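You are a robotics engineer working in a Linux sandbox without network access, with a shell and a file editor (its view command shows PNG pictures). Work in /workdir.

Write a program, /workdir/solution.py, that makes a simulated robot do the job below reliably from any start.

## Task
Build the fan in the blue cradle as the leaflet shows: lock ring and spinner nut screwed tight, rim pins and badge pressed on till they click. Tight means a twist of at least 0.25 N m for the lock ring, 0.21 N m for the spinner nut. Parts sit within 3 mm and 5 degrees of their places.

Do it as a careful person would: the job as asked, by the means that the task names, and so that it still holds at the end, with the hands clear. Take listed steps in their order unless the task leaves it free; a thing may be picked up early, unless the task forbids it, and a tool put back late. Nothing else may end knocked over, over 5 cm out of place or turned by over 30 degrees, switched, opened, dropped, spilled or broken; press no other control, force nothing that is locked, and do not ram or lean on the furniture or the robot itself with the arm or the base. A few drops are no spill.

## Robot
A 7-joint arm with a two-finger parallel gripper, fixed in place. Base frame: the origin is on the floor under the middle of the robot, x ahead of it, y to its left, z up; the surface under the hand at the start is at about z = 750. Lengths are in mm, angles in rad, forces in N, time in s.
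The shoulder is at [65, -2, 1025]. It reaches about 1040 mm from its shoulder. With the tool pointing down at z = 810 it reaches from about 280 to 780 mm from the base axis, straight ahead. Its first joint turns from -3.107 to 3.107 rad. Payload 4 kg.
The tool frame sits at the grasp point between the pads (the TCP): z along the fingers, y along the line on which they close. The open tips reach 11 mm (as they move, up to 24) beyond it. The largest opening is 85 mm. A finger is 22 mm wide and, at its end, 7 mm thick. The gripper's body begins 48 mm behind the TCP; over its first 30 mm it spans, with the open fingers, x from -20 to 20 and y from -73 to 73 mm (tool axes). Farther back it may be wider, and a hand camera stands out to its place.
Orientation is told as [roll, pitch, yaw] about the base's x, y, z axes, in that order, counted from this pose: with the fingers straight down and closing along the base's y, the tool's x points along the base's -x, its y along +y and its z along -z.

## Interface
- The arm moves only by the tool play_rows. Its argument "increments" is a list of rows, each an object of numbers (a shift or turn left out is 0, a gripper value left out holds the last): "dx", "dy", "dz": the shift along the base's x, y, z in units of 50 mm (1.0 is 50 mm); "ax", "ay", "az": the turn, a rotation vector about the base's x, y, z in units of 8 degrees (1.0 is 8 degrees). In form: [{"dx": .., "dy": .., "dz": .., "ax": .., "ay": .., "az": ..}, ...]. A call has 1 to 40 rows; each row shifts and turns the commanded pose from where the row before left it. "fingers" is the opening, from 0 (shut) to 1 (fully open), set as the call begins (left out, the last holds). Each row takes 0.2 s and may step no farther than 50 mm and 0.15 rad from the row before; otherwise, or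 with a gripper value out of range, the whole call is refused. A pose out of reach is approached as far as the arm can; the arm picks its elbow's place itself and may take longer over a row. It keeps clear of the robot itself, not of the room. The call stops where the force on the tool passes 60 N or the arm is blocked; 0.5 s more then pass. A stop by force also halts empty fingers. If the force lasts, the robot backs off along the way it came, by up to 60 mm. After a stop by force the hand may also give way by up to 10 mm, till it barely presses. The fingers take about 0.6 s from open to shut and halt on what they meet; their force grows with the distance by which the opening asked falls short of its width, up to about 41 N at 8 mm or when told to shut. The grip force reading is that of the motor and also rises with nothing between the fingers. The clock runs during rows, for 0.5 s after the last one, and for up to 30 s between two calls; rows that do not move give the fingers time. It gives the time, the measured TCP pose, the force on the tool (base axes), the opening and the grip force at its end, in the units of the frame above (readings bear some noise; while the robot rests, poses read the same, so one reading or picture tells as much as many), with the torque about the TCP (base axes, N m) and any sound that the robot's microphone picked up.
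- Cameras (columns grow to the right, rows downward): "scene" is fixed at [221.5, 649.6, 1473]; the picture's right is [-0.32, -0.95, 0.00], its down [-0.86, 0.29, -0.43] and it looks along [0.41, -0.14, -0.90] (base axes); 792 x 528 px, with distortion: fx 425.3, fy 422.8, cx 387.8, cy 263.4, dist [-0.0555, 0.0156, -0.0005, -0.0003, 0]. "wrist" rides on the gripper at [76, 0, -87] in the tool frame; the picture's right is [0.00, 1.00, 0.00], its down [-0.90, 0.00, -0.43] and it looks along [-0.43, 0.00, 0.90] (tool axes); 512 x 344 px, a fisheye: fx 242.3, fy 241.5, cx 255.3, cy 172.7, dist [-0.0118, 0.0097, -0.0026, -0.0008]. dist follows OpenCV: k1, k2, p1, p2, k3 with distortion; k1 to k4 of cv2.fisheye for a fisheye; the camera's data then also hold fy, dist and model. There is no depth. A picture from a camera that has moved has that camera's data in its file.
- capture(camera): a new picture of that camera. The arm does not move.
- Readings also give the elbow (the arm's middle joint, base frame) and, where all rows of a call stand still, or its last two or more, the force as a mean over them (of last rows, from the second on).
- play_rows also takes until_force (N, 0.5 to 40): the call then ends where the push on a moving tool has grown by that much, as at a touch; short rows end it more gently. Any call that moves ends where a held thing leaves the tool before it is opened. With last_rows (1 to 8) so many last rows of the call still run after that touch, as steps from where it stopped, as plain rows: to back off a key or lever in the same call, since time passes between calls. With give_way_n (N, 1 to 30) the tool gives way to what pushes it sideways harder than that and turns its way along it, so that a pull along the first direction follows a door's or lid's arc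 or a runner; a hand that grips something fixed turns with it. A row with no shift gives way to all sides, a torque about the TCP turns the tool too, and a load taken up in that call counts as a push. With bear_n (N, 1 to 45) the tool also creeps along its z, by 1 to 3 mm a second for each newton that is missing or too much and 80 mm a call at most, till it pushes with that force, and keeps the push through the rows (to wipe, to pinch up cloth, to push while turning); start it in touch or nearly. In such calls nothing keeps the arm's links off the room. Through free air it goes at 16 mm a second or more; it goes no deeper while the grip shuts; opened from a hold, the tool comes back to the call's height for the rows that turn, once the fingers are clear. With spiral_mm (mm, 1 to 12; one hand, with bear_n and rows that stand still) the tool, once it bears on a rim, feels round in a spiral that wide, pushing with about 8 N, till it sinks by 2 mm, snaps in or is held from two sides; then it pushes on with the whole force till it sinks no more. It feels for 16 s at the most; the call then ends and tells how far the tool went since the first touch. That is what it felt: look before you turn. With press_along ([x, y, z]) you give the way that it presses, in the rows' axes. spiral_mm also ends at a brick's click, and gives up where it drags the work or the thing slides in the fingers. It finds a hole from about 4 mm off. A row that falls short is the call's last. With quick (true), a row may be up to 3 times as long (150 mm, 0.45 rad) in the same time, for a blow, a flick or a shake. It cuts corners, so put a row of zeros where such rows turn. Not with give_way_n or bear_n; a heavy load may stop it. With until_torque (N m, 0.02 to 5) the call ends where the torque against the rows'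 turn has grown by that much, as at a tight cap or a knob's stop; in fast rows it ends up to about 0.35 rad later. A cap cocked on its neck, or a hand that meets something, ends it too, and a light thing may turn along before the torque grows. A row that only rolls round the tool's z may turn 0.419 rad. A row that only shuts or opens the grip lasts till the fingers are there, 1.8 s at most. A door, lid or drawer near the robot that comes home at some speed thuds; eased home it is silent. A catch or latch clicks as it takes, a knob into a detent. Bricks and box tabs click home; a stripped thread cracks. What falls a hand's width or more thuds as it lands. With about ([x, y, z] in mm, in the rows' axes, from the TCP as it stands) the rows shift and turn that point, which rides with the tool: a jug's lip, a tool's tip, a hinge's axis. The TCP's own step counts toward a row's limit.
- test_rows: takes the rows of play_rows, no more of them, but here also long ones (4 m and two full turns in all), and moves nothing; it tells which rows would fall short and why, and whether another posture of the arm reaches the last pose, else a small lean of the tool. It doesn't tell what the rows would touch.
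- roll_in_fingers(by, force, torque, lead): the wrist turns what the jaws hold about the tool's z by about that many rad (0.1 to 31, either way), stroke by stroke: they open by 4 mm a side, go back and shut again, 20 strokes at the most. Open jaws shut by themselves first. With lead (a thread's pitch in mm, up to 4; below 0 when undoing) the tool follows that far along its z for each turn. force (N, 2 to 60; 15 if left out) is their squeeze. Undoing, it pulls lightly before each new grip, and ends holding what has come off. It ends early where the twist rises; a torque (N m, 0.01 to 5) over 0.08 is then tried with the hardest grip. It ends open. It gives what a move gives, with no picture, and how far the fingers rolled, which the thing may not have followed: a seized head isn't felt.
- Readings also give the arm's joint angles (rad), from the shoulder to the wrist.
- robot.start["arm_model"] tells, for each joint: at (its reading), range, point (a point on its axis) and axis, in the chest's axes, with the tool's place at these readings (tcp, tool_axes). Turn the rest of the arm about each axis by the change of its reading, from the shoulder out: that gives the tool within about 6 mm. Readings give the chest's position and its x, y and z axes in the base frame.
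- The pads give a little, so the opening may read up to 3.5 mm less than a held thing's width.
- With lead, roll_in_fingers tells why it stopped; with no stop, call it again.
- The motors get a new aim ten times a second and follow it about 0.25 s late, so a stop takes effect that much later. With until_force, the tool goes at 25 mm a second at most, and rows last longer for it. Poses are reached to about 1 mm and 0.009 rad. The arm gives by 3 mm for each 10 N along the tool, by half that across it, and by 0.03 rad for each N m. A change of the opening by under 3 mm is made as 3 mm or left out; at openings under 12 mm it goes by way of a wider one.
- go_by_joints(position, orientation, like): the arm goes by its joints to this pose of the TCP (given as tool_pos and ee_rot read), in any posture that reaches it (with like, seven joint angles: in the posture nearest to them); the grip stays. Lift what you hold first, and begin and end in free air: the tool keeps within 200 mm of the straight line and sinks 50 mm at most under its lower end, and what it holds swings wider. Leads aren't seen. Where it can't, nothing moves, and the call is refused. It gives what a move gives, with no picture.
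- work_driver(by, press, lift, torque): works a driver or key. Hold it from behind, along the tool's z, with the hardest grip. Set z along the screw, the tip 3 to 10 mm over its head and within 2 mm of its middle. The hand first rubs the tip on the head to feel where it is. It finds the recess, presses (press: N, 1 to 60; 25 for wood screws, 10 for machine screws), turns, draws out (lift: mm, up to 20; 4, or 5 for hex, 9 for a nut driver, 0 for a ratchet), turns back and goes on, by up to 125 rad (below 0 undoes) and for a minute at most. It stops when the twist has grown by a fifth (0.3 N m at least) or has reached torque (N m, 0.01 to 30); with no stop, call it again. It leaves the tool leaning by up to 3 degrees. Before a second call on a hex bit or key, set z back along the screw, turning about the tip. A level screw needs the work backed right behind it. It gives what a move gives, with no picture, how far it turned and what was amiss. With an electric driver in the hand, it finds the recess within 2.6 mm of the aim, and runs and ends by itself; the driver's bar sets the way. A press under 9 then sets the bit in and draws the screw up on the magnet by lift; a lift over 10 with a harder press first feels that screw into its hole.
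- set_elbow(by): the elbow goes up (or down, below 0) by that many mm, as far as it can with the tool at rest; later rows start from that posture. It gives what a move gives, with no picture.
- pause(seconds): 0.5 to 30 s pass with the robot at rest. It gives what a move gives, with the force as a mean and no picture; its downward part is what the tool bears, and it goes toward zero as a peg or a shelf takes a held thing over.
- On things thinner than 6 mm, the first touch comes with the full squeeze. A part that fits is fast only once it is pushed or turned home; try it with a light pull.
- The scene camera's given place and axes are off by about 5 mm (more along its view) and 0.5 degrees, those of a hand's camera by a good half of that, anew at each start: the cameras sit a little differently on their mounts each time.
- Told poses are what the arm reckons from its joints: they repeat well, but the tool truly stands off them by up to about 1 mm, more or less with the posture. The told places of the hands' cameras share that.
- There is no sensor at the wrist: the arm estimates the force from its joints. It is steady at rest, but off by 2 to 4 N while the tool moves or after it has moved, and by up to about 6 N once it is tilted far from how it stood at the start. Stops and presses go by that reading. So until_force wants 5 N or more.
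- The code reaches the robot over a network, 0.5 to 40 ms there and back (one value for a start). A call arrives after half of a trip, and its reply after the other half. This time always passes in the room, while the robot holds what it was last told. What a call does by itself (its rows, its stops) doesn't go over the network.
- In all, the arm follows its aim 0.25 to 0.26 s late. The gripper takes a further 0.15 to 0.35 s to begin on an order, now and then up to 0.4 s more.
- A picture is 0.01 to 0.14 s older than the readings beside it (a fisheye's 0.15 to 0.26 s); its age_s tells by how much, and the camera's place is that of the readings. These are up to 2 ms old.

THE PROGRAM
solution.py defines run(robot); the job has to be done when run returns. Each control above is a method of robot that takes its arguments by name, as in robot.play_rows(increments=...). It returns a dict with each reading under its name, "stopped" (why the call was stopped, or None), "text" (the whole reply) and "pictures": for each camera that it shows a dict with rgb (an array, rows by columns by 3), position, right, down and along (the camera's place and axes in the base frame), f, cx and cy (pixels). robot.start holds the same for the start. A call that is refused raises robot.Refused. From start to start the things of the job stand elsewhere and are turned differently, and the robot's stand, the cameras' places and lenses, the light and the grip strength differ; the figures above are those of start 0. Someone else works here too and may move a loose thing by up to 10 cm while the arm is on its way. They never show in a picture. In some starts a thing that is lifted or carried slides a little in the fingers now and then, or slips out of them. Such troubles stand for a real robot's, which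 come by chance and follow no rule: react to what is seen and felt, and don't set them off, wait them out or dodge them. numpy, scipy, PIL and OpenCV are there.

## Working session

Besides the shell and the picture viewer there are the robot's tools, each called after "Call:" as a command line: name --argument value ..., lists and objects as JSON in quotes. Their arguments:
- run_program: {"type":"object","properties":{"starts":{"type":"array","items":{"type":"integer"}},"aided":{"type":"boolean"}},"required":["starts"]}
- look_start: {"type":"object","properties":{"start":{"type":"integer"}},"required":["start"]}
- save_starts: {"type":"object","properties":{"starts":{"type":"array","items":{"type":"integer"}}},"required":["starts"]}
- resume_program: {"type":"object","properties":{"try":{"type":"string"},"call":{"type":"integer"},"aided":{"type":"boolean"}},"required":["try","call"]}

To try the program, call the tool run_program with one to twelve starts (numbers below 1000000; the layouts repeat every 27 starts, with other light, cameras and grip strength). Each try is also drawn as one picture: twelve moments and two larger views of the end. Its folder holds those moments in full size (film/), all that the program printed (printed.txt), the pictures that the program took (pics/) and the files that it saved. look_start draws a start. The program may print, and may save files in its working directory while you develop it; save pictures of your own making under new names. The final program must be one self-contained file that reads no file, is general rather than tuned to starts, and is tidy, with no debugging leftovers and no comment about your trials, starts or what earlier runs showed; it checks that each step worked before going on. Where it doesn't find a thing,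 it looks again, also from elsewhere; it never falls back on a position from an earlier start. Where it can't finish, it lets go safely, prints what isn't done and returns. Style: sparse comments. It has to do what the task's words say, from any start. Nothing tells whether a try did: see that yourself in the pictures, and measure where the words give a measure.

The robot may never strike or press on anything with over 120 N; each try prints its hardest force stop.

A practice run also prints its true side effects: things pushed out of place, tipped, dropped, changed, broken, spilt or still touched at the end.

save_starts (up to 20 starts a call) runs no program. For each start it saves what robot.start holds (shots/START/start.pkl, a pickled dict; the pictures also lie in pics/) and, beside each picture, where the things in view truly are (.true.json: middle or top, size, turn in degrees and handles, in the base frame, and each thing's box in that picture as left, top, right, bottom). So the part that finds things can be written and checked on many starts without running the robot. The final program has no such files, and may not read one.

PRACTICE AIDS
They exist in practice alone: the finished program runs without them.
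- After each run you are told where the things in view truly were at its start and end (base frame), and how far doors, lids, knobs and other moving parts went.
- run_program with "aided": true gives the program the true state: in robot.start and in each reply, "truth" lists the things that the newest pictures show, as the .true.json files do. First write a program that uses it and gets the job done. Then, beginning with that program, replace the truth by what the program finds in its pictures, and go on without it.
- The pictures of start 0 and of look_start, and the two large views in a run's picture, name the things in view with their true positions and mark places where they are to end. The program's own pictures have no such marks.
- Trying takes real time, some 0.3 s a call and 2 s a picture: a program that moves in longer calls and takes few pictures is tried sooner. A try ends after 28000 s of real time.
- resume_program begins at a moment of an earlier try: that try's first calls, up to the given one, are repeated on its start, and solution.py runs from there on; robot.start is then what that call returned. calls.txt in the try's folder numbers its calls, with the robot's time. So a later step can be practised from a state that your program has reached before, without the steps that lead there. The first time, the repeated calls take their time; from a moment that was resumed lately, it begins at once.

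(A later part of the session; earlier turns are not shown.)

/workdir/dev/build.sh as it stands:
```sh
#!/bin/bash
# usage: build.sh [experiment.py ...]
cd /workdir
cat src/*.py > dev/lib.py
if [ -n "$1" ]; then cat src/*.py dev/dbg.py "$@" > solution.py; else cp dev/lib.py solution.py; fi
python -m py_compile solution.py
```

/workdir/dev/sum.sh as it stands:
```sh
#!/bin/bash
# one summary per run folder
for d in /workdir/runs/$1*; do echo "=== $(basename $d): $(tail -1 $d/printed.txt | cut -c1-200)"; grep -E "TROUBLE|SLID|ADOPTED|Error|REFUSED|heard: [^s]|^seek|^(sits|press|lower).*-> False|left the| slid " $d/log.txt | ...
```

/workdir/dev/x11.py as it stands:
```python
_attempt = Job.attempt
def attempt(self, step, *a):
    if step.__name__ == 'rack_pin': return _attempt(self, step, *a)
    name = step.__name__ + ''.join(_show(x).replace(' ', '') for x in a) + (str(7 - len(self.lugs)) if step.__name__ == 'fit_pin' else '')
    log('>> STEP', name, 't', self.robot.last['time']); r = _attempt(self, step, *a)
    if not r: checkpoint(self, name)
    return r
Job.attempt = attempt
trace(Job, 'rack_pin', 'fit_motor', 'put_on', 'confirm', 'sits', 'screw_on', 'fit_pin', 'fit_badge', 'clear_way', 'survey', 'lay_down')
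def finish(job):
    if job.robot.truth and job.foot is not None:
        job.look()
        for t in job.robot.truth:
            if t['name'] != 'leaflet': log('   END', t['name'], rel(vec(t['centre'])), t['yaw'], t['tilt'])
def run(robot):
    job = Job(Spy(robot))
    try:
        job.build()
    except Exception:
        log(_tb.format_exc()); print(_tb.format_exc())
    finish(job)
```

```bash
cd /workdir && dev/build.sh dev/spy2.py dev/x11.py && cat src/f_hands.py
```

```text
# ---------------------------------------------------------------- taking and putting down

SIDES = np.arange(0, 360, 15) * DEG
STANDING_LEAN = 64 * DEG


class Grip:
    """A way to take a thing; `hold` is the thing's pose in the tool's axes once the fingers have shut."""

    def __init__(self, thing, spot, side, lean=0.0, cost=0.0, extra_width=0.0):
        self.width, self.opening = thing.kind.width + extra_width, thing.kind.opening + extra_width
        self.p, self.R = pinch(spot, side, lean, self.width)
        self.hold = (thing.p - self.p) @ self.R, self.R.T @ thing.R
        self.cost, self.widest = cost, self.width + 3


def grips(thing, leans=(0,)):
    """Grips on an upright thing, the hand leaning by so many degrees."""
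    kind, spot = thing.kind, thing.p + UP * thing.kind.level
    if kind is REAR_GUARD:
        return [Grip(thing, spot + 102.7 * heading(a), a + s * np.pi / 2)
                for a in thing.yaw + (np.arange(6) + 0.5) * SIXTH for s in (1, -1)]
    if kind is IMPELLER:
        between = [(min(136 + 0.3 * lean, 146), max(0, 7 - lean / 3.4), lean) for lean in leans]
        between += [(326, 0, lean) if lean else (316, -7, 0) for lean in leans if not 0 < lean < 30]
        return [Grip(thing, spot + off * heading(side), side, lean * DEG, lean / 20) for a, off, lean in between
                for side in thing.yaw + (a + np.array([0, 120, 240])) * DEG]
    return [Grip(thing, spot, side, lean * DEG, lean / 20) for side in SIDES for lean in leans]


def racked_grips(pin):
    """Grips on a pin in the rack, off centre so that the fingers will clear the guard."""
    return [Grip(pin, pin.p + UP * PIN.level + off * heading(side), side, lean * DEG, abs(lean) / 20)
            for side in pin.yaw + SIDES for lean in (0, 12, -12) for off in (5, -5) if not pin.loose]


def standing_grip(pin):
    """The grip from behind with which a lying pin can be stood on its stem."""
    if abs(pin.tilt - np.pi / 2) > 8 * DEG:
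        return []
    return [Grip(pin, vec((pin.p + 7.6 * pin.R[:, 2])[:2], BENCH + 1.5), pin.yaw, STANDING_LEAN)]


def rough_grips(thing):
    """Grips that are good enough to take a thing elsewhere."""
    if thing.kind is not PIN:
        return grips(thing, (0, 12, 24, 36, 48, 60))
    found, on_head = [], thing.tilt > 150 * DEG
    for side in thing.yaw + SIDES:
        skew = wrap(side - thing.yaw, np.pi)
        lengthwise = abs(skew) > 70 * DEG and not on_head
        skew = wrap(skew, np.pi / 2) if lengthwise else skew
        middle = thing.p if lengthwise else thing.middle
        for off, lean in ((0, 0), (4, 0), (-4, 0), (8, 0), (-8, 0), (0, 15), (0, 30), (0, 45), (0, 60), (0, -15)):
            if on_head or abs(skew) < 46 * DEG:
                yaw = side + np.pi * (lean <= 0) if on_head else thing.yaw + skew
                squared = Thing(PIN, *resting(PIN, thing.middle, yaw, thing.tilt))
                spot = vec((middle + off * heading(side))[:2], BENCH + (3.5 if on_head else 1.5))
                cost = abs(off) / 30 + abs(lean) / 40 + abs(skew) * (not on_head) + lengthwise
                found.append(Grip(squared, spot, side, lean * DEG, cost, 9 * lengthwise))
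    return found


def blind_grips(pin):
    """Grips on a pin of which only the place is known."""
    found = [Grip(pin, pin.middle - 3 * UP + off * heading(side), side, cost=abs(off) / 10)
             for side in SIDES for off in (0, 6, -6)]
    for grip in found:
        grip.opening, grip.widest = 32, 24
    return found


class Handler(Cell):
    """Picks things up and puts them down."""

    def comfort(self, p, R, opening, ignore, extra=(), lifts=(0, HOVER / 2, HOVER)):
        """From 0 (impossible) to 2: how easily the hand gets down to a pose and away again."""
        ease = min(self.arm.ease(p + h * UP, R) for h in (lifts[0], lifts[-1]))
        if ease <= 0:
            return 0.0
        points = hand_skin(opening) @ R.T + p
        gap = 12.0 if points[:, 2].min() > BENCH - 3 else 0.0
        for h in lifts:
            gap = self.room(points + h * UP, ignore, gap, extra)
            if gap < 0.8:
                return 0.0
        return min(1.0, 2 * ease) * (1 + np.sqrt(gap / 12) - 0.03 * abs(self.arm.polar(p, R)[5]))

    def ranked(self, thing, options, extra=()):
        """The possible grips with their worth, best first."""
        ignore = [thing] if thing.loose or thing.kind is PIN else self.fixed()
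        rated = [(self.comfort(grip.p, grip.R, grip.opening, ignore, extra), grip) for grip in options]
        rated = [(worth - grip.cost - 0.05 * norm(rotvec(grip.R @ self.arm.R.T)), grip) for worth, grip in rated if worth]
        return sorted(rated, key=lambda item: -item[0])

    def plan(self, thing, options, goals, ignore=(), lifts=(0, HOVER)):
        """The best grip and goal that go together, or None."""
        best, chosen = -np.inf, None
        for worth, grip in self.ranked(thing, options):
            if worth + 1.65 < best:
                break
            for goal in goals:
                there = self.comfort(*tool_for(grip.hold, *goal), grip.opening, [thing, *ignore], lifts=lifts)
                if there and worth + there > best:
                    best, chosen = worth + there, (grip, goal)
        return chosen

    def free_spots(self, thing, extra=()):
        """Places on the bench with room for a thing, near and roomy ones first."""
        reach = norm((self.spots - self.arm.shoulder)[:, :2])
        spots = self.spots[(reach > 300) & (reach < 660)]
        others = [other for other in (*self.things, *extra) if other is not thing]
        gaps = np.min([other.distance(spots + h * UP) for other in others for h in (5, 35)], 0) - thing.kind.radius
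        costs = norm(spots - thing.p) / 300 - np.minimum(gaps, 45) / 25
        return [spots[i] for i in np.argsort(costs) if gaps[i] > 18][:70]

    def plan_move(self, thing, good_grips, extra=()):
        """A grip and a free place where the thing can then be taken with one of good_grips, or None."""
        kind, options = thing.kind, self.ranked(thing, rough_grips(thing))[:8]
        tilt = min(thing.tilt, 125 * DEG)
        for enough in (1.75, 1.3, 0.5) if options else ():
            for spot in self.free_spots(thing, extra):
                for yaw in thing.yaw + np.array(sorted(wrap(SIDES[::2]), key=abs)):
                    there = Thing(kind, *resting(kind, spot, yaw, np.pi / 2 * (kind is PIN)))
                    if not any(self.comfort(g.p, g.R, g.opening, [thing], extra) > enough for g in good_grips(there)):
                        if len(kind.turns) == 1 and kind is not PIN:
                            break
                        continue
                    goal = resting(kind, spot, yaw, tilt)
                    for _, grip in options:
                        if self.comfort(*tool_for(grip.hold, *goal), grip.opening, [thing]) > enough - 0.2:
                            return grip, goal
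        return None

    def holding(self):
        return self.held is not None and self.grasp.width - 4 < self.arm.width < self.grasp.widest

    def grab(self, thing, grip):
        """Goes down from over a grip, shuts the fingers and lifts."""
        arm = self.arm
        arm.move(grip.p + 22 * UP, grip.R)
        if arm.feel(grip.p - arm.aim_p, 7, 3):
            if arm.p[2] > grip.p[2] + 2:
                raise Trouble(f"something is in the way at the {thing.kind.name}")
            arm.move(grip.p, grip.R)
        arm.grip(0)
        self.held, self.grasp = thing, grip
        self.hold = grip.hold[0] + (grip.p - arm.p) @ grip.R * [1, 0, 1], grip.hold[1]
        if self.holding():
            arm.shift(HOVER * UP, step=14)
        if not self.holding():
            raise Trouble(f"the {thing.kind.name} was not gripped")

    def take(self, thing, planner):
        """Looks at a thing and lifts it with the grip that the planner gives; gives the planner's goal."""
        arm, measured = self.arm, False
        for _ in range(6):
            plan = planner()
            if plan is None:
                return None
            grip, goal = plan
            arm.grip(grip.opening)
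            if measured and norm(grip.p + HOVER * UP - arm.p) < 12 and norm(rotvec(grip.R @ arm.R.T)) < 0.3:
                self.grab(thing, grip)
                return goal
            self.travel(grip.p + HOVER * UP, grip.R)
            measured = self.locate(thing)
            if not measured:
                self.seek(thing)
        raise Trouble(f"the {thing.kind.name} could not be measured")

    def release(self, up=HOVER):
        arm, thing = self.arm, self.held
        thing.p, thing.R = self.held_pose()
        # Easing the squeeze first keeps light parts from springing away.
        arm.grip(max(arm.width, self.grasp.width) + 1)
        arm.grip(self.grasp.opening)
        self.held = None
        arm.shift(up * UP, step=14)

    def put_down(self, p, R):
        thing = self.held
        self.travel(*tool_for(self.hold, p + 20 * UP, R))
        self.arm.feel(-26 * UP, 5, 1.5)
        self.release()
        thing.p, thing.R = resting(thing.kind, thing.middle, thing.yaw, np.pi / 2 * (thing.kind is PIN))
        thing.loose = True

    def lay_down(self):
        """Puts what the hand holds back where it lay, or on a free place."""
        thing = self.held
        goals = [resting(thing.kind, spot, yaw) for spot in self.free_spots(thing) for yaw in SIDES[::3]]
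        for goal in [(thing.p, thing.R)] * thing.loose + goals:
            if self.comfort(*tool_for(self.hold, *goal), self.grasp.opening, [thing]):
                return self.put_down(*goal)
        raise Trouble(f"there is no place for the {thing.kind.name}")

    def rescue(self, pin, views):
        """Lays a pin on the bench that has come to rest on something; tells whether there was one to be had."""
        for rough in itertools.islice(self.perches(views, pin), 3):
            for place in self.perches(self.close_ups(rough), pin):
                pin.p, pin.R, pin.loose = place - PIN.middle * UP, np.eye(3), False
                for _, grip in self.ranked(pin, blind_grips(pin)):
                    self.arm.grip(grip.opening)
                    self.travel(grip.p + HOVER * UP, grip.R)
                    self.grab(pin, grip)
                    self.lay_down()
                    return True
        return False

    def seek(self, thing):
        """Finds a thing again: near its last place first, then on the whole bench."""
        place = vec(thing.p[:2], BENCH)
        for shift in (None, 0, -70, 70):
            if shift is None:
                chart = Chart(self.close_ups(place), place, 0, (150 + thing.kind.radius,) * 2)
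            else:
                chart = self.chart(self.overviews(shift))
            for seen in self.search(chart, thing.kind, 1, thing):
                thing.p, thing.R, thing.loose = seen.p, seen.R, True
                return
            if thing.kind is PIN and self.rescue(thing, chart.views):
                return
        self.things.remove(thing)
        raise Trouble(f"the {thing.kind.name} is not to be found")

    def move(self, thing, good_grips, extra=()):
        goal = self.take(thing, lambda: self.plan_move(thing, good_grips, extra))
        if goal:
            self.put_down(*goal)
        return goal is not None

    def fetch(self, thing, good_grips, goals, **options):
        """Takes a thing so that it can go to one of the goals, moving it first if need be."""
        for _ in range(4):
            goal = self.take(thing, lambda: self.plan(thing, good_grips(thing), goals, **options))
            if goal:
                return goal
            if not thing.loose or good_grips is racked_grips or not self.move(thing, good_grips):
                break
        raise Trouble(f"the {thing.kind.name} cannot be reached")

    def check_hold(self, slack, least=0.0):
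        """Measures how the held thing sits in the fingers, heeding shifts over `least`; tells whether it was seen."""
        arm, kind, (p, R) = self.arm, self.held.kind, self.held_pose()
        view, pivot = self.look(), arm.p + (tip_reach(kind.width) - 5) * arm.R[:, 2]
        droops = [turn(a * DEG * unit(np.cross(UP, p - pivot))) for a in ((0, 2, 4, 6) if kind is REAR_GUARD else (0,))]
        q, Q, quality = max((fit([view], kind.pieces, pivot + droop @ (p - pivot), droop @ R, slack, (8, 6, 4, 3, 2, 2),
                                 spin(bearing(arm.R[:, 0])), pivot) for droop in droops), key=lambda found: found[2])
        if quality > 0.45 and norm(kind.skin @ (Q - R).T + q - p).max() > least:
            self.hold = (q - arm.p) @ arm.R, arm.R.T @ Q
        return quality > 0.45
```

Call:
run_program --starts '[63,67,68,69,70,71,72,73,74,75,76,77]' --aided true

```text
start 63: the program ran to its end; ended at 1538 s after 787 calls; force stops 0; side effects: none; picture: runs/062_start63/film.png
truly, at the start (base frame, mm): fan motor middle [559.0, 202.0, 813.0], turned -59.0 degrees; dished rear guard middle [214.0, 513.0, 772.0], turned -34.0 degrees; shaft collar middle [877.0, 245.0, 755.0], turned -56.0 degrees; small impeller middle [444.0, 663.0, 761.0], turned -45.0 degrees; small front guard middle [754.0, 36.0, 782.0], turned 89.0 degrees; lock ring middle [654.0, 305.0, 757.0], turned -46.0 degrees; spinner nut middle [486.0, 129.0, 761.0], turned -143.0 degrees; centre badge middle [303.0, 707.0, 755.0], turned 148.0 degrees; rim pin middle [344.0, 330.0, 756.0], turned -124.0 degrees; rim pin middle [369.0, 282.0, 756.0], turned 81.0 degrees; rim pin middle [611.0, 410.0, 756.0], turned -107.0 degrees; rim pin middle [250.0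, 300.0, 756.0], turned -96.0 degrees; rim pin middle [453.0, 492.0, 756.0], turned -136.0 degrees; rim pin middle [453.0, 184.0, 756.0], turned 4.0 degrees
truly, at the end (base frame, mm): fan motor middle [481.0, 326.0, 823.0], turned -45.0 degrees; dished rear guard middle [481.0, 326.0, 842.0], turned -49.0 degrees; small impeller middle [476.0, 320.0, 861.0], turned -90.0 degrees; small front guard middle [481.0, 326.0, 892.0], turned 132.0 degrees; lock ring middle [481.0, 326.0, 831.0], turned -32.0 degrees; spinner nut middle [481.0, 326.0, 883.0], turned -71.0 degrees; centre badge middle [303.0, 707.0, 755.0], turned 148.0 degrees; rim pin middle [557.0, 240.0, 864.0], turned -151.0 degrees; rim pin middle [369.0, 303.0, 864.0], turned -93.0 degrees; rim pin middle [517.0, 434.0, 864.0], turned -3.0 degrees; rim pin middle [298.0, 262.0, 777.0], turned 71.0 degrees; rim pin middle [406.0, 411.0, 864.0], turned -47.0 degrees; rim pin middle [445.0, 218.0, 864.0], turned 1.0 degrees
Stopped: no pin is at hand. Not done: rim pin 6, badge.

start 67: the program ran to its end; ended at 1623 s after 891 calls; force stops 0; side effects: none; picture: runs/062_start67/film.png
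truly, at the start (base frame, mm): fan motor middle [437.0, 491.0, 813.0], turned -50.0 degrees; dished rear guard middle [62.0, 546.0, 772.0], turned -48.0 degrees; shaft collar middle [643.0, 219.0, 755.0], turned -8.0 degrees; small impeller middle [336.0, 682.0, 761.0], turned -35.0 degrees; small front guard middle [534.0, 111.0, 782.0], turned -44.0 degrees; lock ring middle [561.0, 334.0, 757.0], turned 72.0 degrees; spinner nut middle [619.0, 290.0, 761.0], turned 77.0 degrees; centre badge middle [-39.0, 715.0, 755.0], turned 68.0 degrees; rim pin middle [509.0, 375.0, 756.0], turned 6.0 degrees; rim pin middle [275.0, 339.0, 756.0], turned 153.0 degrees; rim pin middle [252.0, 500.0, 756.0], turned -50.0 degrees; rim pin middle [168.0, 388.0, 756.0], turned 14.0 degrees; rim pin middle [479.0, 404.0, 756.0], turned -114.0 degrees; rim pin middle [456.0, 296.0, 756.0], turned -46.0 degrees
truly, at the end (base frame, mm): fan motor middle [339.0, 396.0, 823.0], turned -44.0 degrees; dished rear guard middle [340.0, 396.0, 842.0], turned -106.0 degrees; small impeller middle [335.0, 390.0, 861.0], turned -90.0 degrees; small front guard middle [340.0, 396.0, 892.0], turned 14.0 degrees; lock ring middle [339.0, 396.0, 831.0], turned 38.0 degrees; spinner nut middle [339.0, 396.0, 883.0], turned 27.0 degrees; centre badge middle [-39.0, 715.0, 755.0], turned 68.0 degrees; rim pin middle [308.0, 287.0, 864.0], turned 150.0 degrees; rim pin middle [-104.0, 595.0, 756.0], turned 122.0 degrees; rim pin middle [418.0, 314.0, 864.0], turned -166.0 degrees; rim pin middle [261.0, 479.0, 864.0], turned 151.0 degrees; rim pin middle [229.0, 369.0, 865.0], turned 62.0 degrees; rim pin middle [371.0, 506.0, 864.0], turned 105.0 degrees
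Stopped: no pin is at hand. Not done: rim pin 6, badge.

start 68: the program ran to its end; ended at 1336 s after 695 calls; force stops 0; side effects: none; picture: runs/062_start68/film.png
truly, at the start (base frame, mm): fan motor middle [617.0, -374.0, 813.0], turned -163.0 degrees; dished rear guard middle [363.0, 330.0, 772.0], turned -150.0 degrees; shaft collar middle [416.0, -146.0, 755.0], turned 25.0 degrees; small impeller middle [713.0, 228.0, 761.0], turned -70.0 degrees; small front guard middle [372.0, -339.0, 782.0], turned 164.0 degrees; lock ring middle [589.0, 14.0, 757.0], turned 85.0 degrees; spinner nut middle [688.0, -468.0, 761.0], turned 126.0 degrees; centre badge middle [577.0, 452.0, 755.0], turned -130.0 degrees; rim pin middle [559.0, 148.0, 756.0], turned 138.0 degrees; rim pin middle [420.0, 139.0, 756.0], turned -175.0 degrees; rim pin middle [491.0, -154.0, 756.0], turned 102.0 degrees; rim pin middle [408.0, 63.0, 756.0], turned -106.0 degrees; rim pin middle [656.0, 16.0, 756.0], turned 179.0 degrees; rim pin middle [593.0, 97.0, 756.0], turned 14.0 degrees; leaflet middle [790.0, -163.0, 883.0], turned -92.0 degrees
truly, at the end (base frame, mm): fan motor middle [470.0, -10.0, 823.0], turned -90.0 degrees; dished rear guard middle [470.0, -10.0, 842.0], turned 149.0 degrees; small impeller middle [465.0, -16.0, 861.0], turned -91.0 degrees; small front guard middle [470.0, -10.0, 892.0], turned -151.0 degrees; lock ring middle [470.0, -10.0, 831.0], turned 42.0 degrees; spinner nut middle [470.0, -10.0, 883.0], turned 108.0 degrees; centre badge middle [470.0, -10.0, 924.0], turned -159.0 degrees; rim pin middle [372.0, 50.0, 864.0], turned 92.0 degrees; rim pin middle [370.0, -64.0, 864.0], turned -27.0 degrees; rim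 pin middle [567.0, -69.0, 864.0], turned 74.0 degrees; rim pin middle [570.0, 45.0, 864.0], turned -105.0 degrees; rim pin middle [467.0, -124.0, 864.0], turned -34.0 degrees; rim pin middle [472.0, 104.0, 864.0], turned 88.0 degrees; leaflet middle [790.0, -163.0, 883.0], turned -92.0 degrees
The fan is built.

start 69: the program ran to its end; ended at 1374 s after 719 calls; force stops 0; side effects: none; picture: runs/062_start69/film.png
truly, at the start (base frame, mm): fan motor middle [583.0, 361.0, 813.0], turned 121.0 degrees; dished rear guard middle [187.0, 400.0, 772.0], turned -45.0 degrees; shaft collar middle [651.0, 226.0, 755.0], turned -93.0 degrees; small impeller middle [325.0, 659.0, 761.0], turned 179.0 degrees; small front guard middle [624.0, -17.0, 782.0], turned -39.0 degrees; lock ring middle [823.0, -133.0, 757.0], turned 52.0 degrees; spinner nut middle [482.0, 73.0, 761.0], turned 46.0 degrees; centre badge middle [393.0, 355.0, 755.0], turned -25.0 degrees; rim pin middle [353.0, 199.0, 756.0], turned 74.0 degrees; rim pin middle [482.0, 144.0, 756.0], turned 3.0 degrees; rim pin middle [428.0, 125.0, 756.0], turned -155.0 degrees; rim pin middle [536.0, 127.0, 756.0], turned -31.0 degrees; rim pin middle [355.0, 63.0, 756.0], turned -170.0 degrees; rim pin middle [317.0, 251.0, 756.0], turned 167.0 degrees
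truly, at the end (base frame, mm): fan motor middle [480.0, 255.0, 823.0], turned 136.0 degrees; dished rear guard middle [480.0, 255.0, 842.0], turned -107.0 degrees; small impeller middle [473.0, 255.0, 861.0], turned -146.0 degrees; small front guard middle [481.0, 255.0, 892.0], turned 13.0 degrees; lock ring middle [480.0, 255.0, 831.0], turned 68.0 degrees; spinner nut middle [480.0, 255.0, 883.0], turned 93.0 degrees; centre badge middle [481.0, 255.0, 924.0], turned -56.0 degrees; rim pin middle [591.0, 281.0, 864.0], turned -149.0 degrees; rim pin middle [513.0, 364.0, 864.0], turned -94.0 degrees; rim pin middle [402.0, 338.0, 864.0], turned -166.0 degrees; rim pin middle [448.0, 146.0, 864.0], turned 43.0 degrees; rim pin middle [558.0, 172.0, 864.0], turned -152.0 degrees; rim pin middle [369.0, 229.0, 865.0], turned -121.0 degrees; leaflet middle [738.0, 432.0, 883.0], turned -49.0 degrees
The fan is built.

start 70: the program ran to its end; ended at 1322 s after 697 calls; force stops 0; side effects: none; picture: runs/062_start70/film.png
truly, at the start (base frame, mm): fan motor middle [403.0, 262.0, 813.0], turned 86.0 degrees; dished rear guard middle [58.0, 539.0, 772.0], turned -41.0 degrees; shaft collar middle [652.0, 348.0, 755.0], turned -125.0 degrees; small impeller middle [266.0, 658.0, 761.0], turned -30.0 degrees; small front guard middle [539.0, 45.0, 782.0], turned -7.0 degrees; lock ring middle [689.0, 245.0, 757.0], turned -143.0 degrees; spinner nut middle [789.0, 265.0, 761.0], turned -101.0 degrees; centre badge middle [143.0, 806.0, 755.0], turned -15.0 degrees; rim pin middle [355.0, 144.0, 756.0], turned -115.0 degrees; rim pin middle [415.0, 506.0, 756.0], turned 162.0 degrees; rim pin middle [318.0, 293.0, 756.0], turned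 90.0 degrees; rim pin middle [316.0, 172.0, 756.0], turned 109.0 degrees; rim pin middle [261.0, 378.0, 759.0], turned -133.0 degrees; rim pin middle [257.0, 325.0, 756.0], turned -142.0 degrees; leaflet middle [669.0, 553.0, 883.0], turned -45.0 degrees
truly, at the end (base frame, mm): dished rear guard middle [339.0, 396.0, 842.0], turned -105.0 degrees; small impeller middle [343.0, 389.0, 861.0], turned -24.0 degrees; small front guard middle [339.0, 396.0, 892.0], turned 75.0 degrees; lock ring middle [339.0, 396.0, 831.0], turned 174.0 degrees; centre badge middle [339.0, 396.0, 924.0], turned -45.0 degrees; rim pin middle [449.0, 427.0, 864.0], turned -89.0 degrees; rim pin middle [421.0, 316.0, 864.0], turned -118.0 degrees; rim pin middle [311.0, 286.0, 864.0], turned 14.0 degrees; rim pin middle [368.0, 507.0, 864.0], turned -179.0 degrees; rim pin middle [258.0, 476.0, 864.0], turned 74.0 degrees; rim pin middle [230.0, 366.0, 864.0], turned 77.0 degrees; leaflet middle [669.0, 553.0, 883.0], turned -45.0 degrees
The fan is built.

start 71: the program ran to its end; ended at 649 s after 409 calls; force stops 0; side effects: none; picture: runs/062_start71/film.png
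truly, at the start (base frame, mm): fan motor middle [668.0, 304.0, 813.0], turned -144.0 degrees; dished rear guard middle [32.0, 646.0, 772.0], turned -46.0 degrees; shaft collar middle [473.0, 472.0, 755.0], turned -97.0 degrees; small impeller middle [305.0, 708.0, 761.0], turned 152.0 degrees; small front guard middle [391.0, 234.0, 782.0], turned 147.0 degrees; lock ring middle [562.0, 65.0, 757.0], turned -8.0 degrees; spinner nut middle [435.0, 536.0, 761.0], turned 176.0 degrees; centre badge middle [126.0, 818.0, 755.0], turned -34.0 degrees; rim pin middle [350.0, 481.0, 756.0], turned 45.0 degrees; rim pin middle [237.0, 594.0, 756.0], turned -63.0 degrees; rim pin middle [236.0, 361.0, 756.0], turned 119.0 degrees; rim pin middle [106.0, 337.0, 756.0], turned 41.0 degrees; rim pin middle [211.0, 560.0, 756.0], turned -35.0 degrees; rim pin middle [177.0, 515.0, 756.0], turned -68.0 degrees
truly, at the end (base frame, mm): fan motor middle [269.0, 467.0, 823.0], turned 136.0 degrees; dished rear guard middle [32.0, 644.0, 772.0], turned -46.0 degrees; shaft collar middle [473.0, 472.0, 755.0], turned -97.0 degrees; small impeller middle [647.0, 226.0, 761.0], turned 155.0 degrees; small front guard middle [391.0, 234.0, 782.0], turned 147.0 degrees; lock ring middle [562.0, 65.0, 757.0], turned -8.0 degrees; spinner nut middle [474.0, 396.0, 761.0], turned 176.0 degrees; centre badge middle [126.0, 818.0, 755.0], turned -34.0 degrees; rim pin middle [208.0, 286.0, 766.0], turned 105.0 degrees; rim pin middle [185.0, 310.0, 766.0], turned 120.0 degrees; rim pin middle [160.0, 334.0, 766.0], turned 100.0 degrees; rim pin middle [89.0, 407.0, 766.0], turned 63.0 degrees; rim pin middle [113.0, 382.0, 766.0], turned 120.0 degrees; rim pin middle [137.0, 359.0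, 766.0], turned 75.0 degrees
Stopped: the rear guard was not gripped. Not done: rear guard, lock ring, shaft collar, impeller, spinner nut, front guard, rim pin 1, rim pin 2, rim pin 3, rim pin 4, rim pin 5, rim pin 6, badge.

start 72: the program ran to its end; ended at 1467 s after 798 calls; force stops 0; side effects: none; picture: runs/062_start72/film.png
truly, at the start (base frame, mm): fan motor middle [623.0, 265.0, 813.0], turned -68.0 degrees; dished rear guard middle [245.0, 362.0, 772.0], turned 73.0 degrees; shaft collar middle [915.0, -47.0, 755.0], turned 60.0 degrees; small impeller middle [450.0, 547.0, 761.0], turned 48.0 degrees; small front guard middle [612.0, 27.0, 782.0], turned -41.0 degrees; lock ring middle [820.0, -104.0, 757.0], turned -13.0 degrees; spinner nut middle [611.0, 381.0, 761.0], turned 130.0 degrees; centre badge middle [162.0, 631.0, 755.0], turned -71.0 degrees; rim pin middle [475.0, 147.0, 756.0], turned -66.0 degrees; rim pin middle [403.0, 145.0, 756.0], turned -137.0 degrees; rim pin middle [424.0, 186.0, 756.0], turned 58.0 degrees; rim pin middle [562.0, 404.0, 756.0], turned -64.0 degrees; rim pin middle [690.0, 285.0, 756.0], turned -136.0 degrees; rim pin middle [502.0, 399.0, 756.0], turned -17.0 degrees
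truly, at the end (base frame, mm): fan motor middle [481.0, 255.0, 823.0], turned -45.0 degrees; dished rear guard middle [481.0, 254.0, 842.0], turned 12.0 degrees; small impeller middle [488.0, 253.0, 861.0], turned 29.0 degrees; small front guard middle [481.0, 255.0, 892.0], turned 12.0 degrees; lock ring middle [481.0, 255.0, 831.0], turned 34.0 degrees; spinner nut middle [481.0, 255.0, 883.0], turned 114.0 degrees; centre badge middle [481.0, 255.0, 924.0], turned -100.0 degrees; rim pin middle [446.0, 146.0, 864.0], turned -3.0 degrees; rim pin middle [557.0, 170.0, 864.0], turned -17.0 degrees; rim pin middle [592.0, 279.0, 864.0], turned -151.0 degrees; rim pin middle [404.0, 339.0, 864.0], turned -63.0 degrees; rim pin middle [369.0, 230.0, 864.0], turned 41.0 degrees; rim pin middle [515.0, 363.0, 864.0], turned 104.0 degrees; leaflet middle [800.0, 419.0, 883.0], turned -45.0 degrees
The fan is built.

start 73: the program ran to its end; ended at 1471 s after 801 calls; force stops 0; side effects: none; picture: runs/062_start73/film.png
truly, at the start (base frame, mm): fan motor middle [602.0, 263.0, 813.0], turned 102.0 degrees; dished rear guard middle [-22.0, 625.0, 772.0], turned -43.0 degrees; shaft collar middle [246.0, 334.0, 755.0], turned 41.0 degrees; small impeller middle [227.0, 762.0, 761.0], turned -36.0 degrees; small front guard middle [431.0, 170.0, 782.0], turned -44.0 degrees; lock ring middle [588.0, 373.0, 757.0], turned -129.0 degrees; spinner nut middle [433.0, 380.0, 761.0], turned 115.0 degrees; centre badge middle [48.0, 809.0, 755.0], turned -45.0 degrees; rim pin middle [155.0, 405.0, 756.0], turned 128.0 degrees; rim pin middle [362.0, 387.0, 756.0], turned 52.0 degrees; rim pin middle [213.0, 238.0, 756.0], turned -123.0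 degrees; rim pin middle [189.0, 370.0, 756.0], turned -5.0 degrees; rim pin middle [334.0, 319.0, 756.0], turned -39.0 degrees; rim pin middle [341.0, 537.0, 756.0], turned 2.0 degrees
truly, at the end (base frame, mm): dished rear guard middle [268.0, 467.0, 842.0], turned -47.0 degrees; small impeller middle [267.0, 459.0, 861.0], turned -61.0 degrees; small front guard middle [268.0, 466.0, 892.0], turned 13.0 degrees; lock ring middle [268.0, 467.0, 831.0], turned -117.0 degrees; centre badge middle [268.0, 466.0, 924.0], turned -75.0 degrees; rim pin middle [190.0, 551.0, 864.0], turned 89.0 degrees; rim pin middle [157.0, 442.0, 864.0], turned 31.0 degrees; rim pin middle [302.0, 576.0, 864.0], turned 86.0 degrees; rim pin middle [234.0, 358.0, 864.0], turned -67.0 degrees; rim pin middle [379.0, 492.0, 864.0], turned -119.0 degrees; rim pin middle [345.0, 383.0, 864.0], turned -123.0 degrees; leaflet middle [560.0, 658.0, 883.0], turned -47.0 degrees
The fan is built.

start 74: the program ran to its end; ended at 1565 s after 835 calls; force stops 0; side effects: none; picture: runs/062_start74/film.png
truly, at the start (base frame, mm): fan motor middle [563.0, 432.0, 813.0], turned -174.0 degrees; dished rear guard middle [171.0, 566.0, 772.0], turned 138.0 degrees; shaft collar middle [485.0, 350.0, 755.0], turned 46.0 degrees; small impeller middle [397.0, 754.0, 761.0], turned 105.0 degrees; small front guard middle [565.0, 184.0, 782.0], turned -42.0 degrees; lock ring middle [821.0, 248.0, 757.0], turned 104.0 degrees; spinner nut middle [665.0, 340.0, 761.0], turned 49.0 degrees; centre badge middle [129.0, 773.0, 755.0], turned -175.0 degrees; rim pin middle [360.0, 393.0, 756.0], turned -38.0 degrees; rim pin middle [408.0, 341.0, 756.0], turned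 -67.0 degrees; rim pin middle [346.0, 601.0, 756.0], turned 137.0 degrees; rim pin middle [503.0, 390.0, 756.0], turned 24.0 degrees; rim pin middle [396.0, 229.0, 756.0], turned -137.0 degrees; rim pin middle [333.0, 417.0, 756.0], turned 52.0 degrees
truly, at the end (base frame, mm): fan motor middle [410.0, 467.0, 823.0], turned -45.0 degrees; dished rear guard middle [410.0, 467.0, 842.0], turned 136.0 degrees; small impeller middle [415.0, 473.0, 861.0], turned 91.0 degrees; small front guard middle [410.0, 467.0, 892.0], turned 16.0 degrees; lock ring middle [410.0, 467.0, 831.0], turned -64.0 degrees; spinner nut middle [410.0, 467.0, 883.0], turned 10.0 degrees; centre badge middle [398.0, 604.0, 755.0], turned -172.0 degrees; rim pin middle [520.0, 499.0, 864.0], turned 17.0 degrees; rim pin middle [437.0, 578.0, 864.0], turned 61.0 degrees; rim pin middle [301.0, 435.0, 864.0], turned -116.0 degrees; rim pin middle [383.0, 356.0, 864.0], turned 2.0 degrees; rim pin middle [328.0, 546.0, 864.0], turned -163.0 degrees; rim pin middle [492.0, 388.0, 864.0], turned 77.0 degrees; leaflet middle [721.0, 555.0, 883.0], turned -53.0 degrees
Stopped: the badge cannot be reached. Not done: badge.

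start 75: the program ran to its end; ended at 1418 s after 764 calls; force stops 0; side effects: none; picture: runs/062_start75/film.png
truly, at the start (base frame, mm): fan motor middle [298.0, 346.0, 813.0], turned 19.0 degrees; dished rear guard middle [117.0, 551.0, 772.0], turned -43.0 degrees; shaft collar middle [904.0, 226.0, 755.0], turned 165.0 degrees; small impeller middle [386.0, 646.0, 761.0], turned -51.0 degrees; small front guard middle [616.0, 38.0, 782.0], turned 89.0 degrees; lock ring middle [518.0, 516.0, 757.0], turned 34.0 degrees; spinner nut middle [456.0, 245.0, 761.0], turned 122.0 degrees; centre badge middle [402.0, 825.0, 755.0], turned -35.0 degrees; rim pin middle [562.0, 411.0, 756.0], turned 82.0 degrees; rim pin middle [469.0, 357.0, 760.0], turned -46.0 degrees; rim pin middle [416.0, 215.0, 756.0], turned -61.0 degrees; rim pin middle [172.0, 354.0, 756.0], turned 83.0 degrees; rim pin middle [258.0, 428.0, 756.0], turned -21.0 degrees; rim pin middle [453.0, 182.0, 756.0], turned -54.0 degrees
truly, at the end (base frame, mm): fan motor middle [410.0, 396.0, 823.0], turned -44.0 degrees; dished rear guard middle [410.0, 396.0, 842.0], turned -106.0 degrees; small impeller middle [412.0, 389.0, 861.0], turned -30.0 degrees; small front guard middle [410.0, 396.0, 892.0], turned 134.0 degrees; lock ring middle [410.0, 396.0, 831.0], turned -2.0 degrees; spinner nut middle [410.0, 396.0, 883.0], turned 108.0 degrees; centre badge middle [410.0, 396.0, 924.0], turned -66.0 degrees; rim pin middle [379.0, 287.0, 864.0], turned 31.0 degrees; rim pin middle [489.0, 315.0, 864.0], turned -71.0 degrees; rim pin middle [330.0, 478.0, 864.0], turned -121.0 degrees; rim pin middle [299.0, 368.0, 864.0], turned 110.0 degrees; rim pin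 middle [520.0, 424.0, 864.0], turned 60.0 degrees; rim pin middle [441.0, 506.0, 864.0], turned 122.0 degrees; leaflet middle [738.0, 521.0, 883.0], turned -42.0 degrees
The fan is built.

start 76: the program ran to its end; ended at 1466 s after 784 calls; force stops 0; side effects: none; picture: runs/062_start76/film.png
truly, at the start (base frame, mm): fan motor middle [649.0, -174.0, 813.0], turned 150.0 degrees; dished rear guard middle [376.0, 535.0, 772.0], turned 178.0 degrees; shaft collar middle [601.0, -83.0, 755.0], turned -55.0 degrees; small impeller middle [687.0, 438.0, 761.0], turned -177.0 degrees; small front guard middle [395.0, -126.0, 782.0], turned 173.0 degrees; lock ring middle [584.0, 83.0, 757.0], turned -18.0 degrees; spinner nut middle [664.0, 149.0, 761.0], turned 138.0 degrees; centre badge middle [680.0, 585.0, 755.0], turned 111.0 degrees; rim pin middle [482.0, 356.0, 756.0], turned -19.0 degrees; rim pin middle [552.0, 332.0, 756.0], turned -17.0 degrees; rim pin middle [493.0, 91.0, 756.0], turned 60.0 degrees; rim pin middle [362.0, 120.0, 756.0], turned 88.0 degrees; rim pin middle [351.0, 305.0, 756.0], turned 89.0 degrees; rim pin middle [551.0, 160.0, 756.0], turned -158.0 degrees
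truly, at the end (base frame, mm): dished rear guard middle [470.0, 190.0, 842.0], turned 150.0 degrees; small impeller middle [471.0, 198.0, 861.0], turned 120.0 degrees; small front guard middle [469.0, 190.0, 892.0], turned -150.0 degrees; lock ring middle [470.0, 190.0, 831.0], turned -4.0 degrees; spinner nut middle [470.0, 190.0, 883.0], turned -81.0 degrees; centre badge middle [469.0, 190.0, 924.0], turned 79.0 degrees; rim pin middle [470.0, 76.0, 864.0], turned -148.0 degrees; rim pin middle [371.0, 133.0, 864.0], turned -92.0 degrees; rim pin middle [371.0, 247.0, 864.0], turned -164.0 degrees; rim pin middle [569.0, 133.0, 864.0], turned 108.0 degrees; rim pin middle [569.0, 247.0, 864.0], turned -88.0 degrees; rim pin middle [470.0, 304.0, 864.0], turned 92.0 degrees; leaflet middle [806.0, 74.0, 883.0], turned -88.0 degrees
The fan is built.

start 77: the program ran to its end; ended at 1446 s after 798 calls; force stops 0; side effects: none; picture: runs/062_start77/film.png
truly, at the start (base frame, mm): fan motor middle [553.0, 288.0, 813.0], turned 113.0 degrees; dished rear guard middle [145.0, 602.0, 772.0], turned -47.0 degrees; shaft collar middle [389.0, 341.0, 755.0], turned -44.0 degrees; small impeller middle [390.0, 771.0, 761.0], turned -32.0 degrees; small front guard middle [672.0, 134.0, 782.0], turned 37.0 degrees; lock ring middle [600.0, 493.0, 757.0], turned -11.0 degrees; spinner nut middle [633.0, 399.0, 761.0], turned 161.0 degrees; centre badge middle [357.0, 572.0, 755.0], turned 126.0 degrees; rim pin middle [476.0, 377.0, 756.0], turned -45.0 degrees; rim pin middle [274.0, 435.0, 756.0], turned 14.0 degrees; rim pin middle [436.0, 532.0, 760.0], turned 49.0 degrees; rim pin middle [431.0, 301.0, 756.0], turned 55.0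 degrees; rim pin middle [459.0, 578.0, 756.0], turned 74.0 degrees; rim pin middle [412.0, 256.0, 756.0], turned 141.0 degrees
truly, at the end (base frame, mm): dished rear guard middle [410.0, 467.0, 842.0], turned -48.0 degrees; small impeller middle [405.0, 461.0, 861.0], turned -91.0 degrees; small front guard middle [410.0, 467.0, 892.0], turned 72.0 degrees; lock ring middle [410.0, 467.0, 831.0], turned -17.0 degrees; centre badge middle [410.0, 467.0, 924.0], turned -172.0 degrees; rim pin middle [486.0, 382.0, 864.0], turned 88.0 degrees; rim pin middle [333.0, 551.0, 864.0], turned -45.0 degrees; rim pin middle [298.0, 443.0, 864.0], turned 89.0 degrees; rim pin middle [374.0, 358.0, 864.0], turned 149.0 degrees; rim pin middle [521.0, 490.0, 864.0], turned -139.0 degrees; rim pin middle [445.0, 575.0, 864.0], turned 40.0 degrees; leaflet middle [732.0, 597.0, 883.0], turned -43.0 degrees
The fan is built.
```

```bash
cd /workdir && dev/sum.sh 062 190 16
```

```text
=== 062_start63: Stopped: no pin is at hand. Not done: rim pin 6, badge.
 #93 play23 t153.4 p[451.1, 387.2, 840.9] f[-0.1, -3.5, 1.2] q[1.2, 1.0, 0.1] w0.0 g37.7 stopped in row 9: the held thing left the tool; the commanded pose is now the measured one
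rack_pin(rim pin@[-110.1 48.4 6.5]y82t90) TROUBLE stopped on the way (stopped in row 9: the held thing left the tool; the commanded pose is now the measured one)
seek(rim pin@[18.7 45.3 67.7]y-19t64) -> None [0.5s]
 #199 play21 t330.4 p[299.4, 279.9, 818.5] f[-0.6, -1.7, 1.0] q[1.4, 0.8, 0.5] w0.0 g39.2 stopped in row 21: the held thing left the tool; the commanded pose is now the measured one
rack_pin(rim pin@[-182.5 145.9 6.5]y-94t90) TROUBLE stopped on the way (stopped in row 21: the held thing left the tool; the commanded pose is now the measured one)
seek(rim pin@[-170.5 85.2 43.7]y-270t0) -> None [0.6s]
 HOLD impeller  [-0 0 4.5] tilt 4 vs 0 SLID
lower([0.4 -0.1 100] 36.00) -> False [0.2s]
put_on(impeller [0 0.52 1.05 1.57 2.09 2.62 3.14 3.67 4.19 4.71 5.24 5.76] 0.00) TROUBLE the impeller did not go on
seek(impeller@[93.9 228.7 0]y77t0) -> None [0.4s]
      5 fit_pin() TROUBLE no pin is at hand
=== 062_start67: Stopped: no pin is at hand. Not done: rim pin 6, badge.
seek(rim pin@[-86.1 6 6.5]y-207t90) -> None [0.5s]
 #67 go_by_joints REFUSED it found no way there; nothing moved
rack_pin(rim pin@[-86.1 6 6.5]y-207t90) TROUBLE a pose was not reached
rack_pin(rim pin@[-127.4 115.5 6.5]y14t90) TROUBLE the rim pin was not gripped
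seek(rim pin@[-132.2 160.5 6.5]y-167t90) -> None [0.4s]
 #294 go_by_joints REFUSED it found no way there; nothing moved
rack_pin(rim pin@[-174.3 454 6.5]y33t90) TROUBLE a pose was not reached
 #307 go_by_joints REFUSED it found no way there; nothing moved
rack_pin(rim pin@[-174.3 454 6.5]y33t90) TROUBLE a pose was not reached
 #347 go_by_joints REFUSED it found no way there; nothing moved
rack_pin(rim pin@[-174.3 454 6.5]y33t90) TROUBLE a pose was not reached
 #360 go_by_joints REFUSED it found no way there; nothing moved
rack_pin(rim pin@[-174.3 454 6.5]y33t90) TROUBLE a pose was not reached
 #373 go_by_joints REFUSED it found no way there; nothing moved
rack_pin(rim pin@[-174.3 454 6.5]y33t90) TROUBLE a pose was not reached
 #710 go_by_joints REFUSED it found no way there; nothing moved
=== 062_start68: The fan is built.
seek(rim pin@[-50.7 149.5 6.5]y-175t90) -> None [0.4s]
=== 062_start69: The fan is built.
=== 062_start70: The fan is built.
=== 062_start71: Stopped: the rear guard was not gripped. Not done: rear guard, lock ring, shaft collar, impeller, spinner nut, front guard, rim pin 1, rim pin 2, rim pin 3, rim pin 4, rim pin 5, rim pin 6, badge.
put_on(rear guard [-0.78 0.27 1.31 2.36 3.41 4.46] 0.00) TROUBLE the rear guard was not gripped
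seek(rear guard@[-41.6 294.3 0.2]y13t0) -> None [0.3s]
put_on(rear guard [-0.78 0.27 1.31 2.36 3.41 4.46] 0.00) TROUBLE the rear guard was not gripped
seek(rear guard@[-40.1 293.1 0.4]y14t0) -> None [0.3s]
put_on(rear guard [-0.78 0.27 1.31 2.36 3.41 4.46] 0.00) TROUBLE the rear guard was not gripped
seek(rear guard@[-39.9 293 0.3]y14t0) -> None [0.3s]
put_on(rear guard [-0.78 0.27 1.31 2.36 3.41 4.46] 0.00) TROUBLE the rear guard was not gripped
seek(rear guard@[-41.3 293.1 0]y14t0) -> None [0.3s]
put_on(rear guard [-0.78 0.27 1.31 2.36 3.41 4.46] 0.00) TROUBLE the rear guard was not gripped
seek(rear guard@[-40.7 293.2 0.6]y14t0) -> None [0.4s]
=== 062_start72: The fan is built.
press([-5.07 -0 25.14] [100.3 54.8 114] ((-2.50 2.50 6 6.50) (30 14 13 9.50)) [0.3 0.5 -0.1]) -> False [0.1s]
fit_pin() TROUBLE a pin did not go into its hole
=== 062_start73: The fan is built.
 check_hold motor -> True changed 2.3 ADOPTED
lower([0 0 10.] 27) -> False [0.1s]
fit_motor() TROUBLE the motor did not go into the cradle
seek(motor@[90.7 -380.9 0]y-258t0) -> None [0.3s]
=== 062_start74: Stopped: the badge cannot be reached. Not done: badge.
 #288 play9 t465.3 p[211.6, 466.3, 955.9] f[-0.9, -1.0, -0.2] q[1.4, 0.5, 0.2] w0.0 g35.1 stopped in row 4: the held thing left the tool; the commanded pose is now the measured one
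put_on(rear guard [-3.93 -2.88 -1.84 -0.79 0.26 1.31] 0.00) TROUBLE stopped on the way (stopped in row 4: the held thing left the tool; the commanded pose is now the measured one)
seek(rear guard@[-93.8 231.5 151.5]y18t0) -> None [0.4s]
 HOLD spinner nut  [0.5 -0.3 -2.6] tilt 0 vs 0 SLID
 #581 play3 t1206.8 p[321.2, 308.5, 832.8] f[2.4, -0.2, -1.2] q[1.0, 0.5, 0.2] w0.0 g34.7 stopped in row 3: the held thing left the tool; the commanded pose is now the measured one
fit_pin() TROUBLE the rim pin was not gripped
seek(rim pin@[-170.6 -51.3 57]y45t0) -> None [0.6s]
seek(rim pin@[-75.8 -291.5 6.5]y-270t90) -> None [0.4s]
 #815 play14 t1541.3 p[333.7, 536.0, 985.9] f[-0.8, 0.1, -1.3] q[1.0, 0.8, -0.3] w30.8 g0.1 heard: thud | stopped in row 11: the held thing left the tool; the commanded pose is now the measu
put_on(badge [0 0.52 1.05 1.57 2.09 2.62 3.14 3.67 4.19 4.71 5.24 5.76] 1.00) TROUBLE stopped on the way (stopped in row 11: the held thing left the tool; the commanded pose is now the measu
fit_badge() TROUBLE stopped on the way (stopped in row 11: the held thing left the tool; the commanded pose is now the measured one)
seek(badge@[-4.5 103 212.3]y0t0) -> None [0.2s]
put_on(badge [0 0.52 1.05 1.57 2.09 2.62 3.14 3.67 4.19 4.71 5.24 5.76] 1.00) TROUBLE the badge cannot be reached
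fit_badge() TROUBLE the badge cannot be reached
put_on(badge [0 0.52 1.05 1.57 2.09 2.62 3.14 3.67 4.19 4.71 5.24 5.76] 1.00) TROUBLE the badge cannot be reached
fit_badge() TROUBLE the badge cannot be reached
=== 062_start75: The fan is built.
 check_hold impeller -> True changed 3.8 ADOPTED
=== 062_start76: The fan is built.
 #223 play34 t363.6 p[369.2, 151.2, 840.7] f[-1.3, 0.2, -2.0] q[0.4, 0.7, 0.6] w0.0 g34.4 stopped in row 25: the held thing left the tool; the commanded pose is now the measured one
rack_pin(rim pin@[12.2 166.1 6.5]y-19t90) TROUBLE stopped on the way (stopped in row 25: the held thing left the tool; the commanded pose is now the measured one)
seek(rim pin@[-114 -25.9 67.3]y-3t29) -> None [0.4s]
seek(lock ring@[114.2 -107.1 0]y0t0) -> None [0.2s]
=== 062_start77: The fan is built.
seek(rim pin@[-17.2 -109.9 6.5]y-45t90) -> None [0.4s]
sits(shaft collar@[0.3 0.3 90.1]y0t0) -> False [0.1s]
sits(shaft collar@[-0.5 -0 87.5]y0t0) -> False [0.1s]
confirm(shaft collar@[0.3 0.3 90.1]y0t0) TROUBLE the shaft collar does not sit in its place
 check_hold shaft collar -> True changed 2.0 ADOPTED
sits(shaft collar@[0 0.3 88.9]y-30t0) -> False [0.1s]
```

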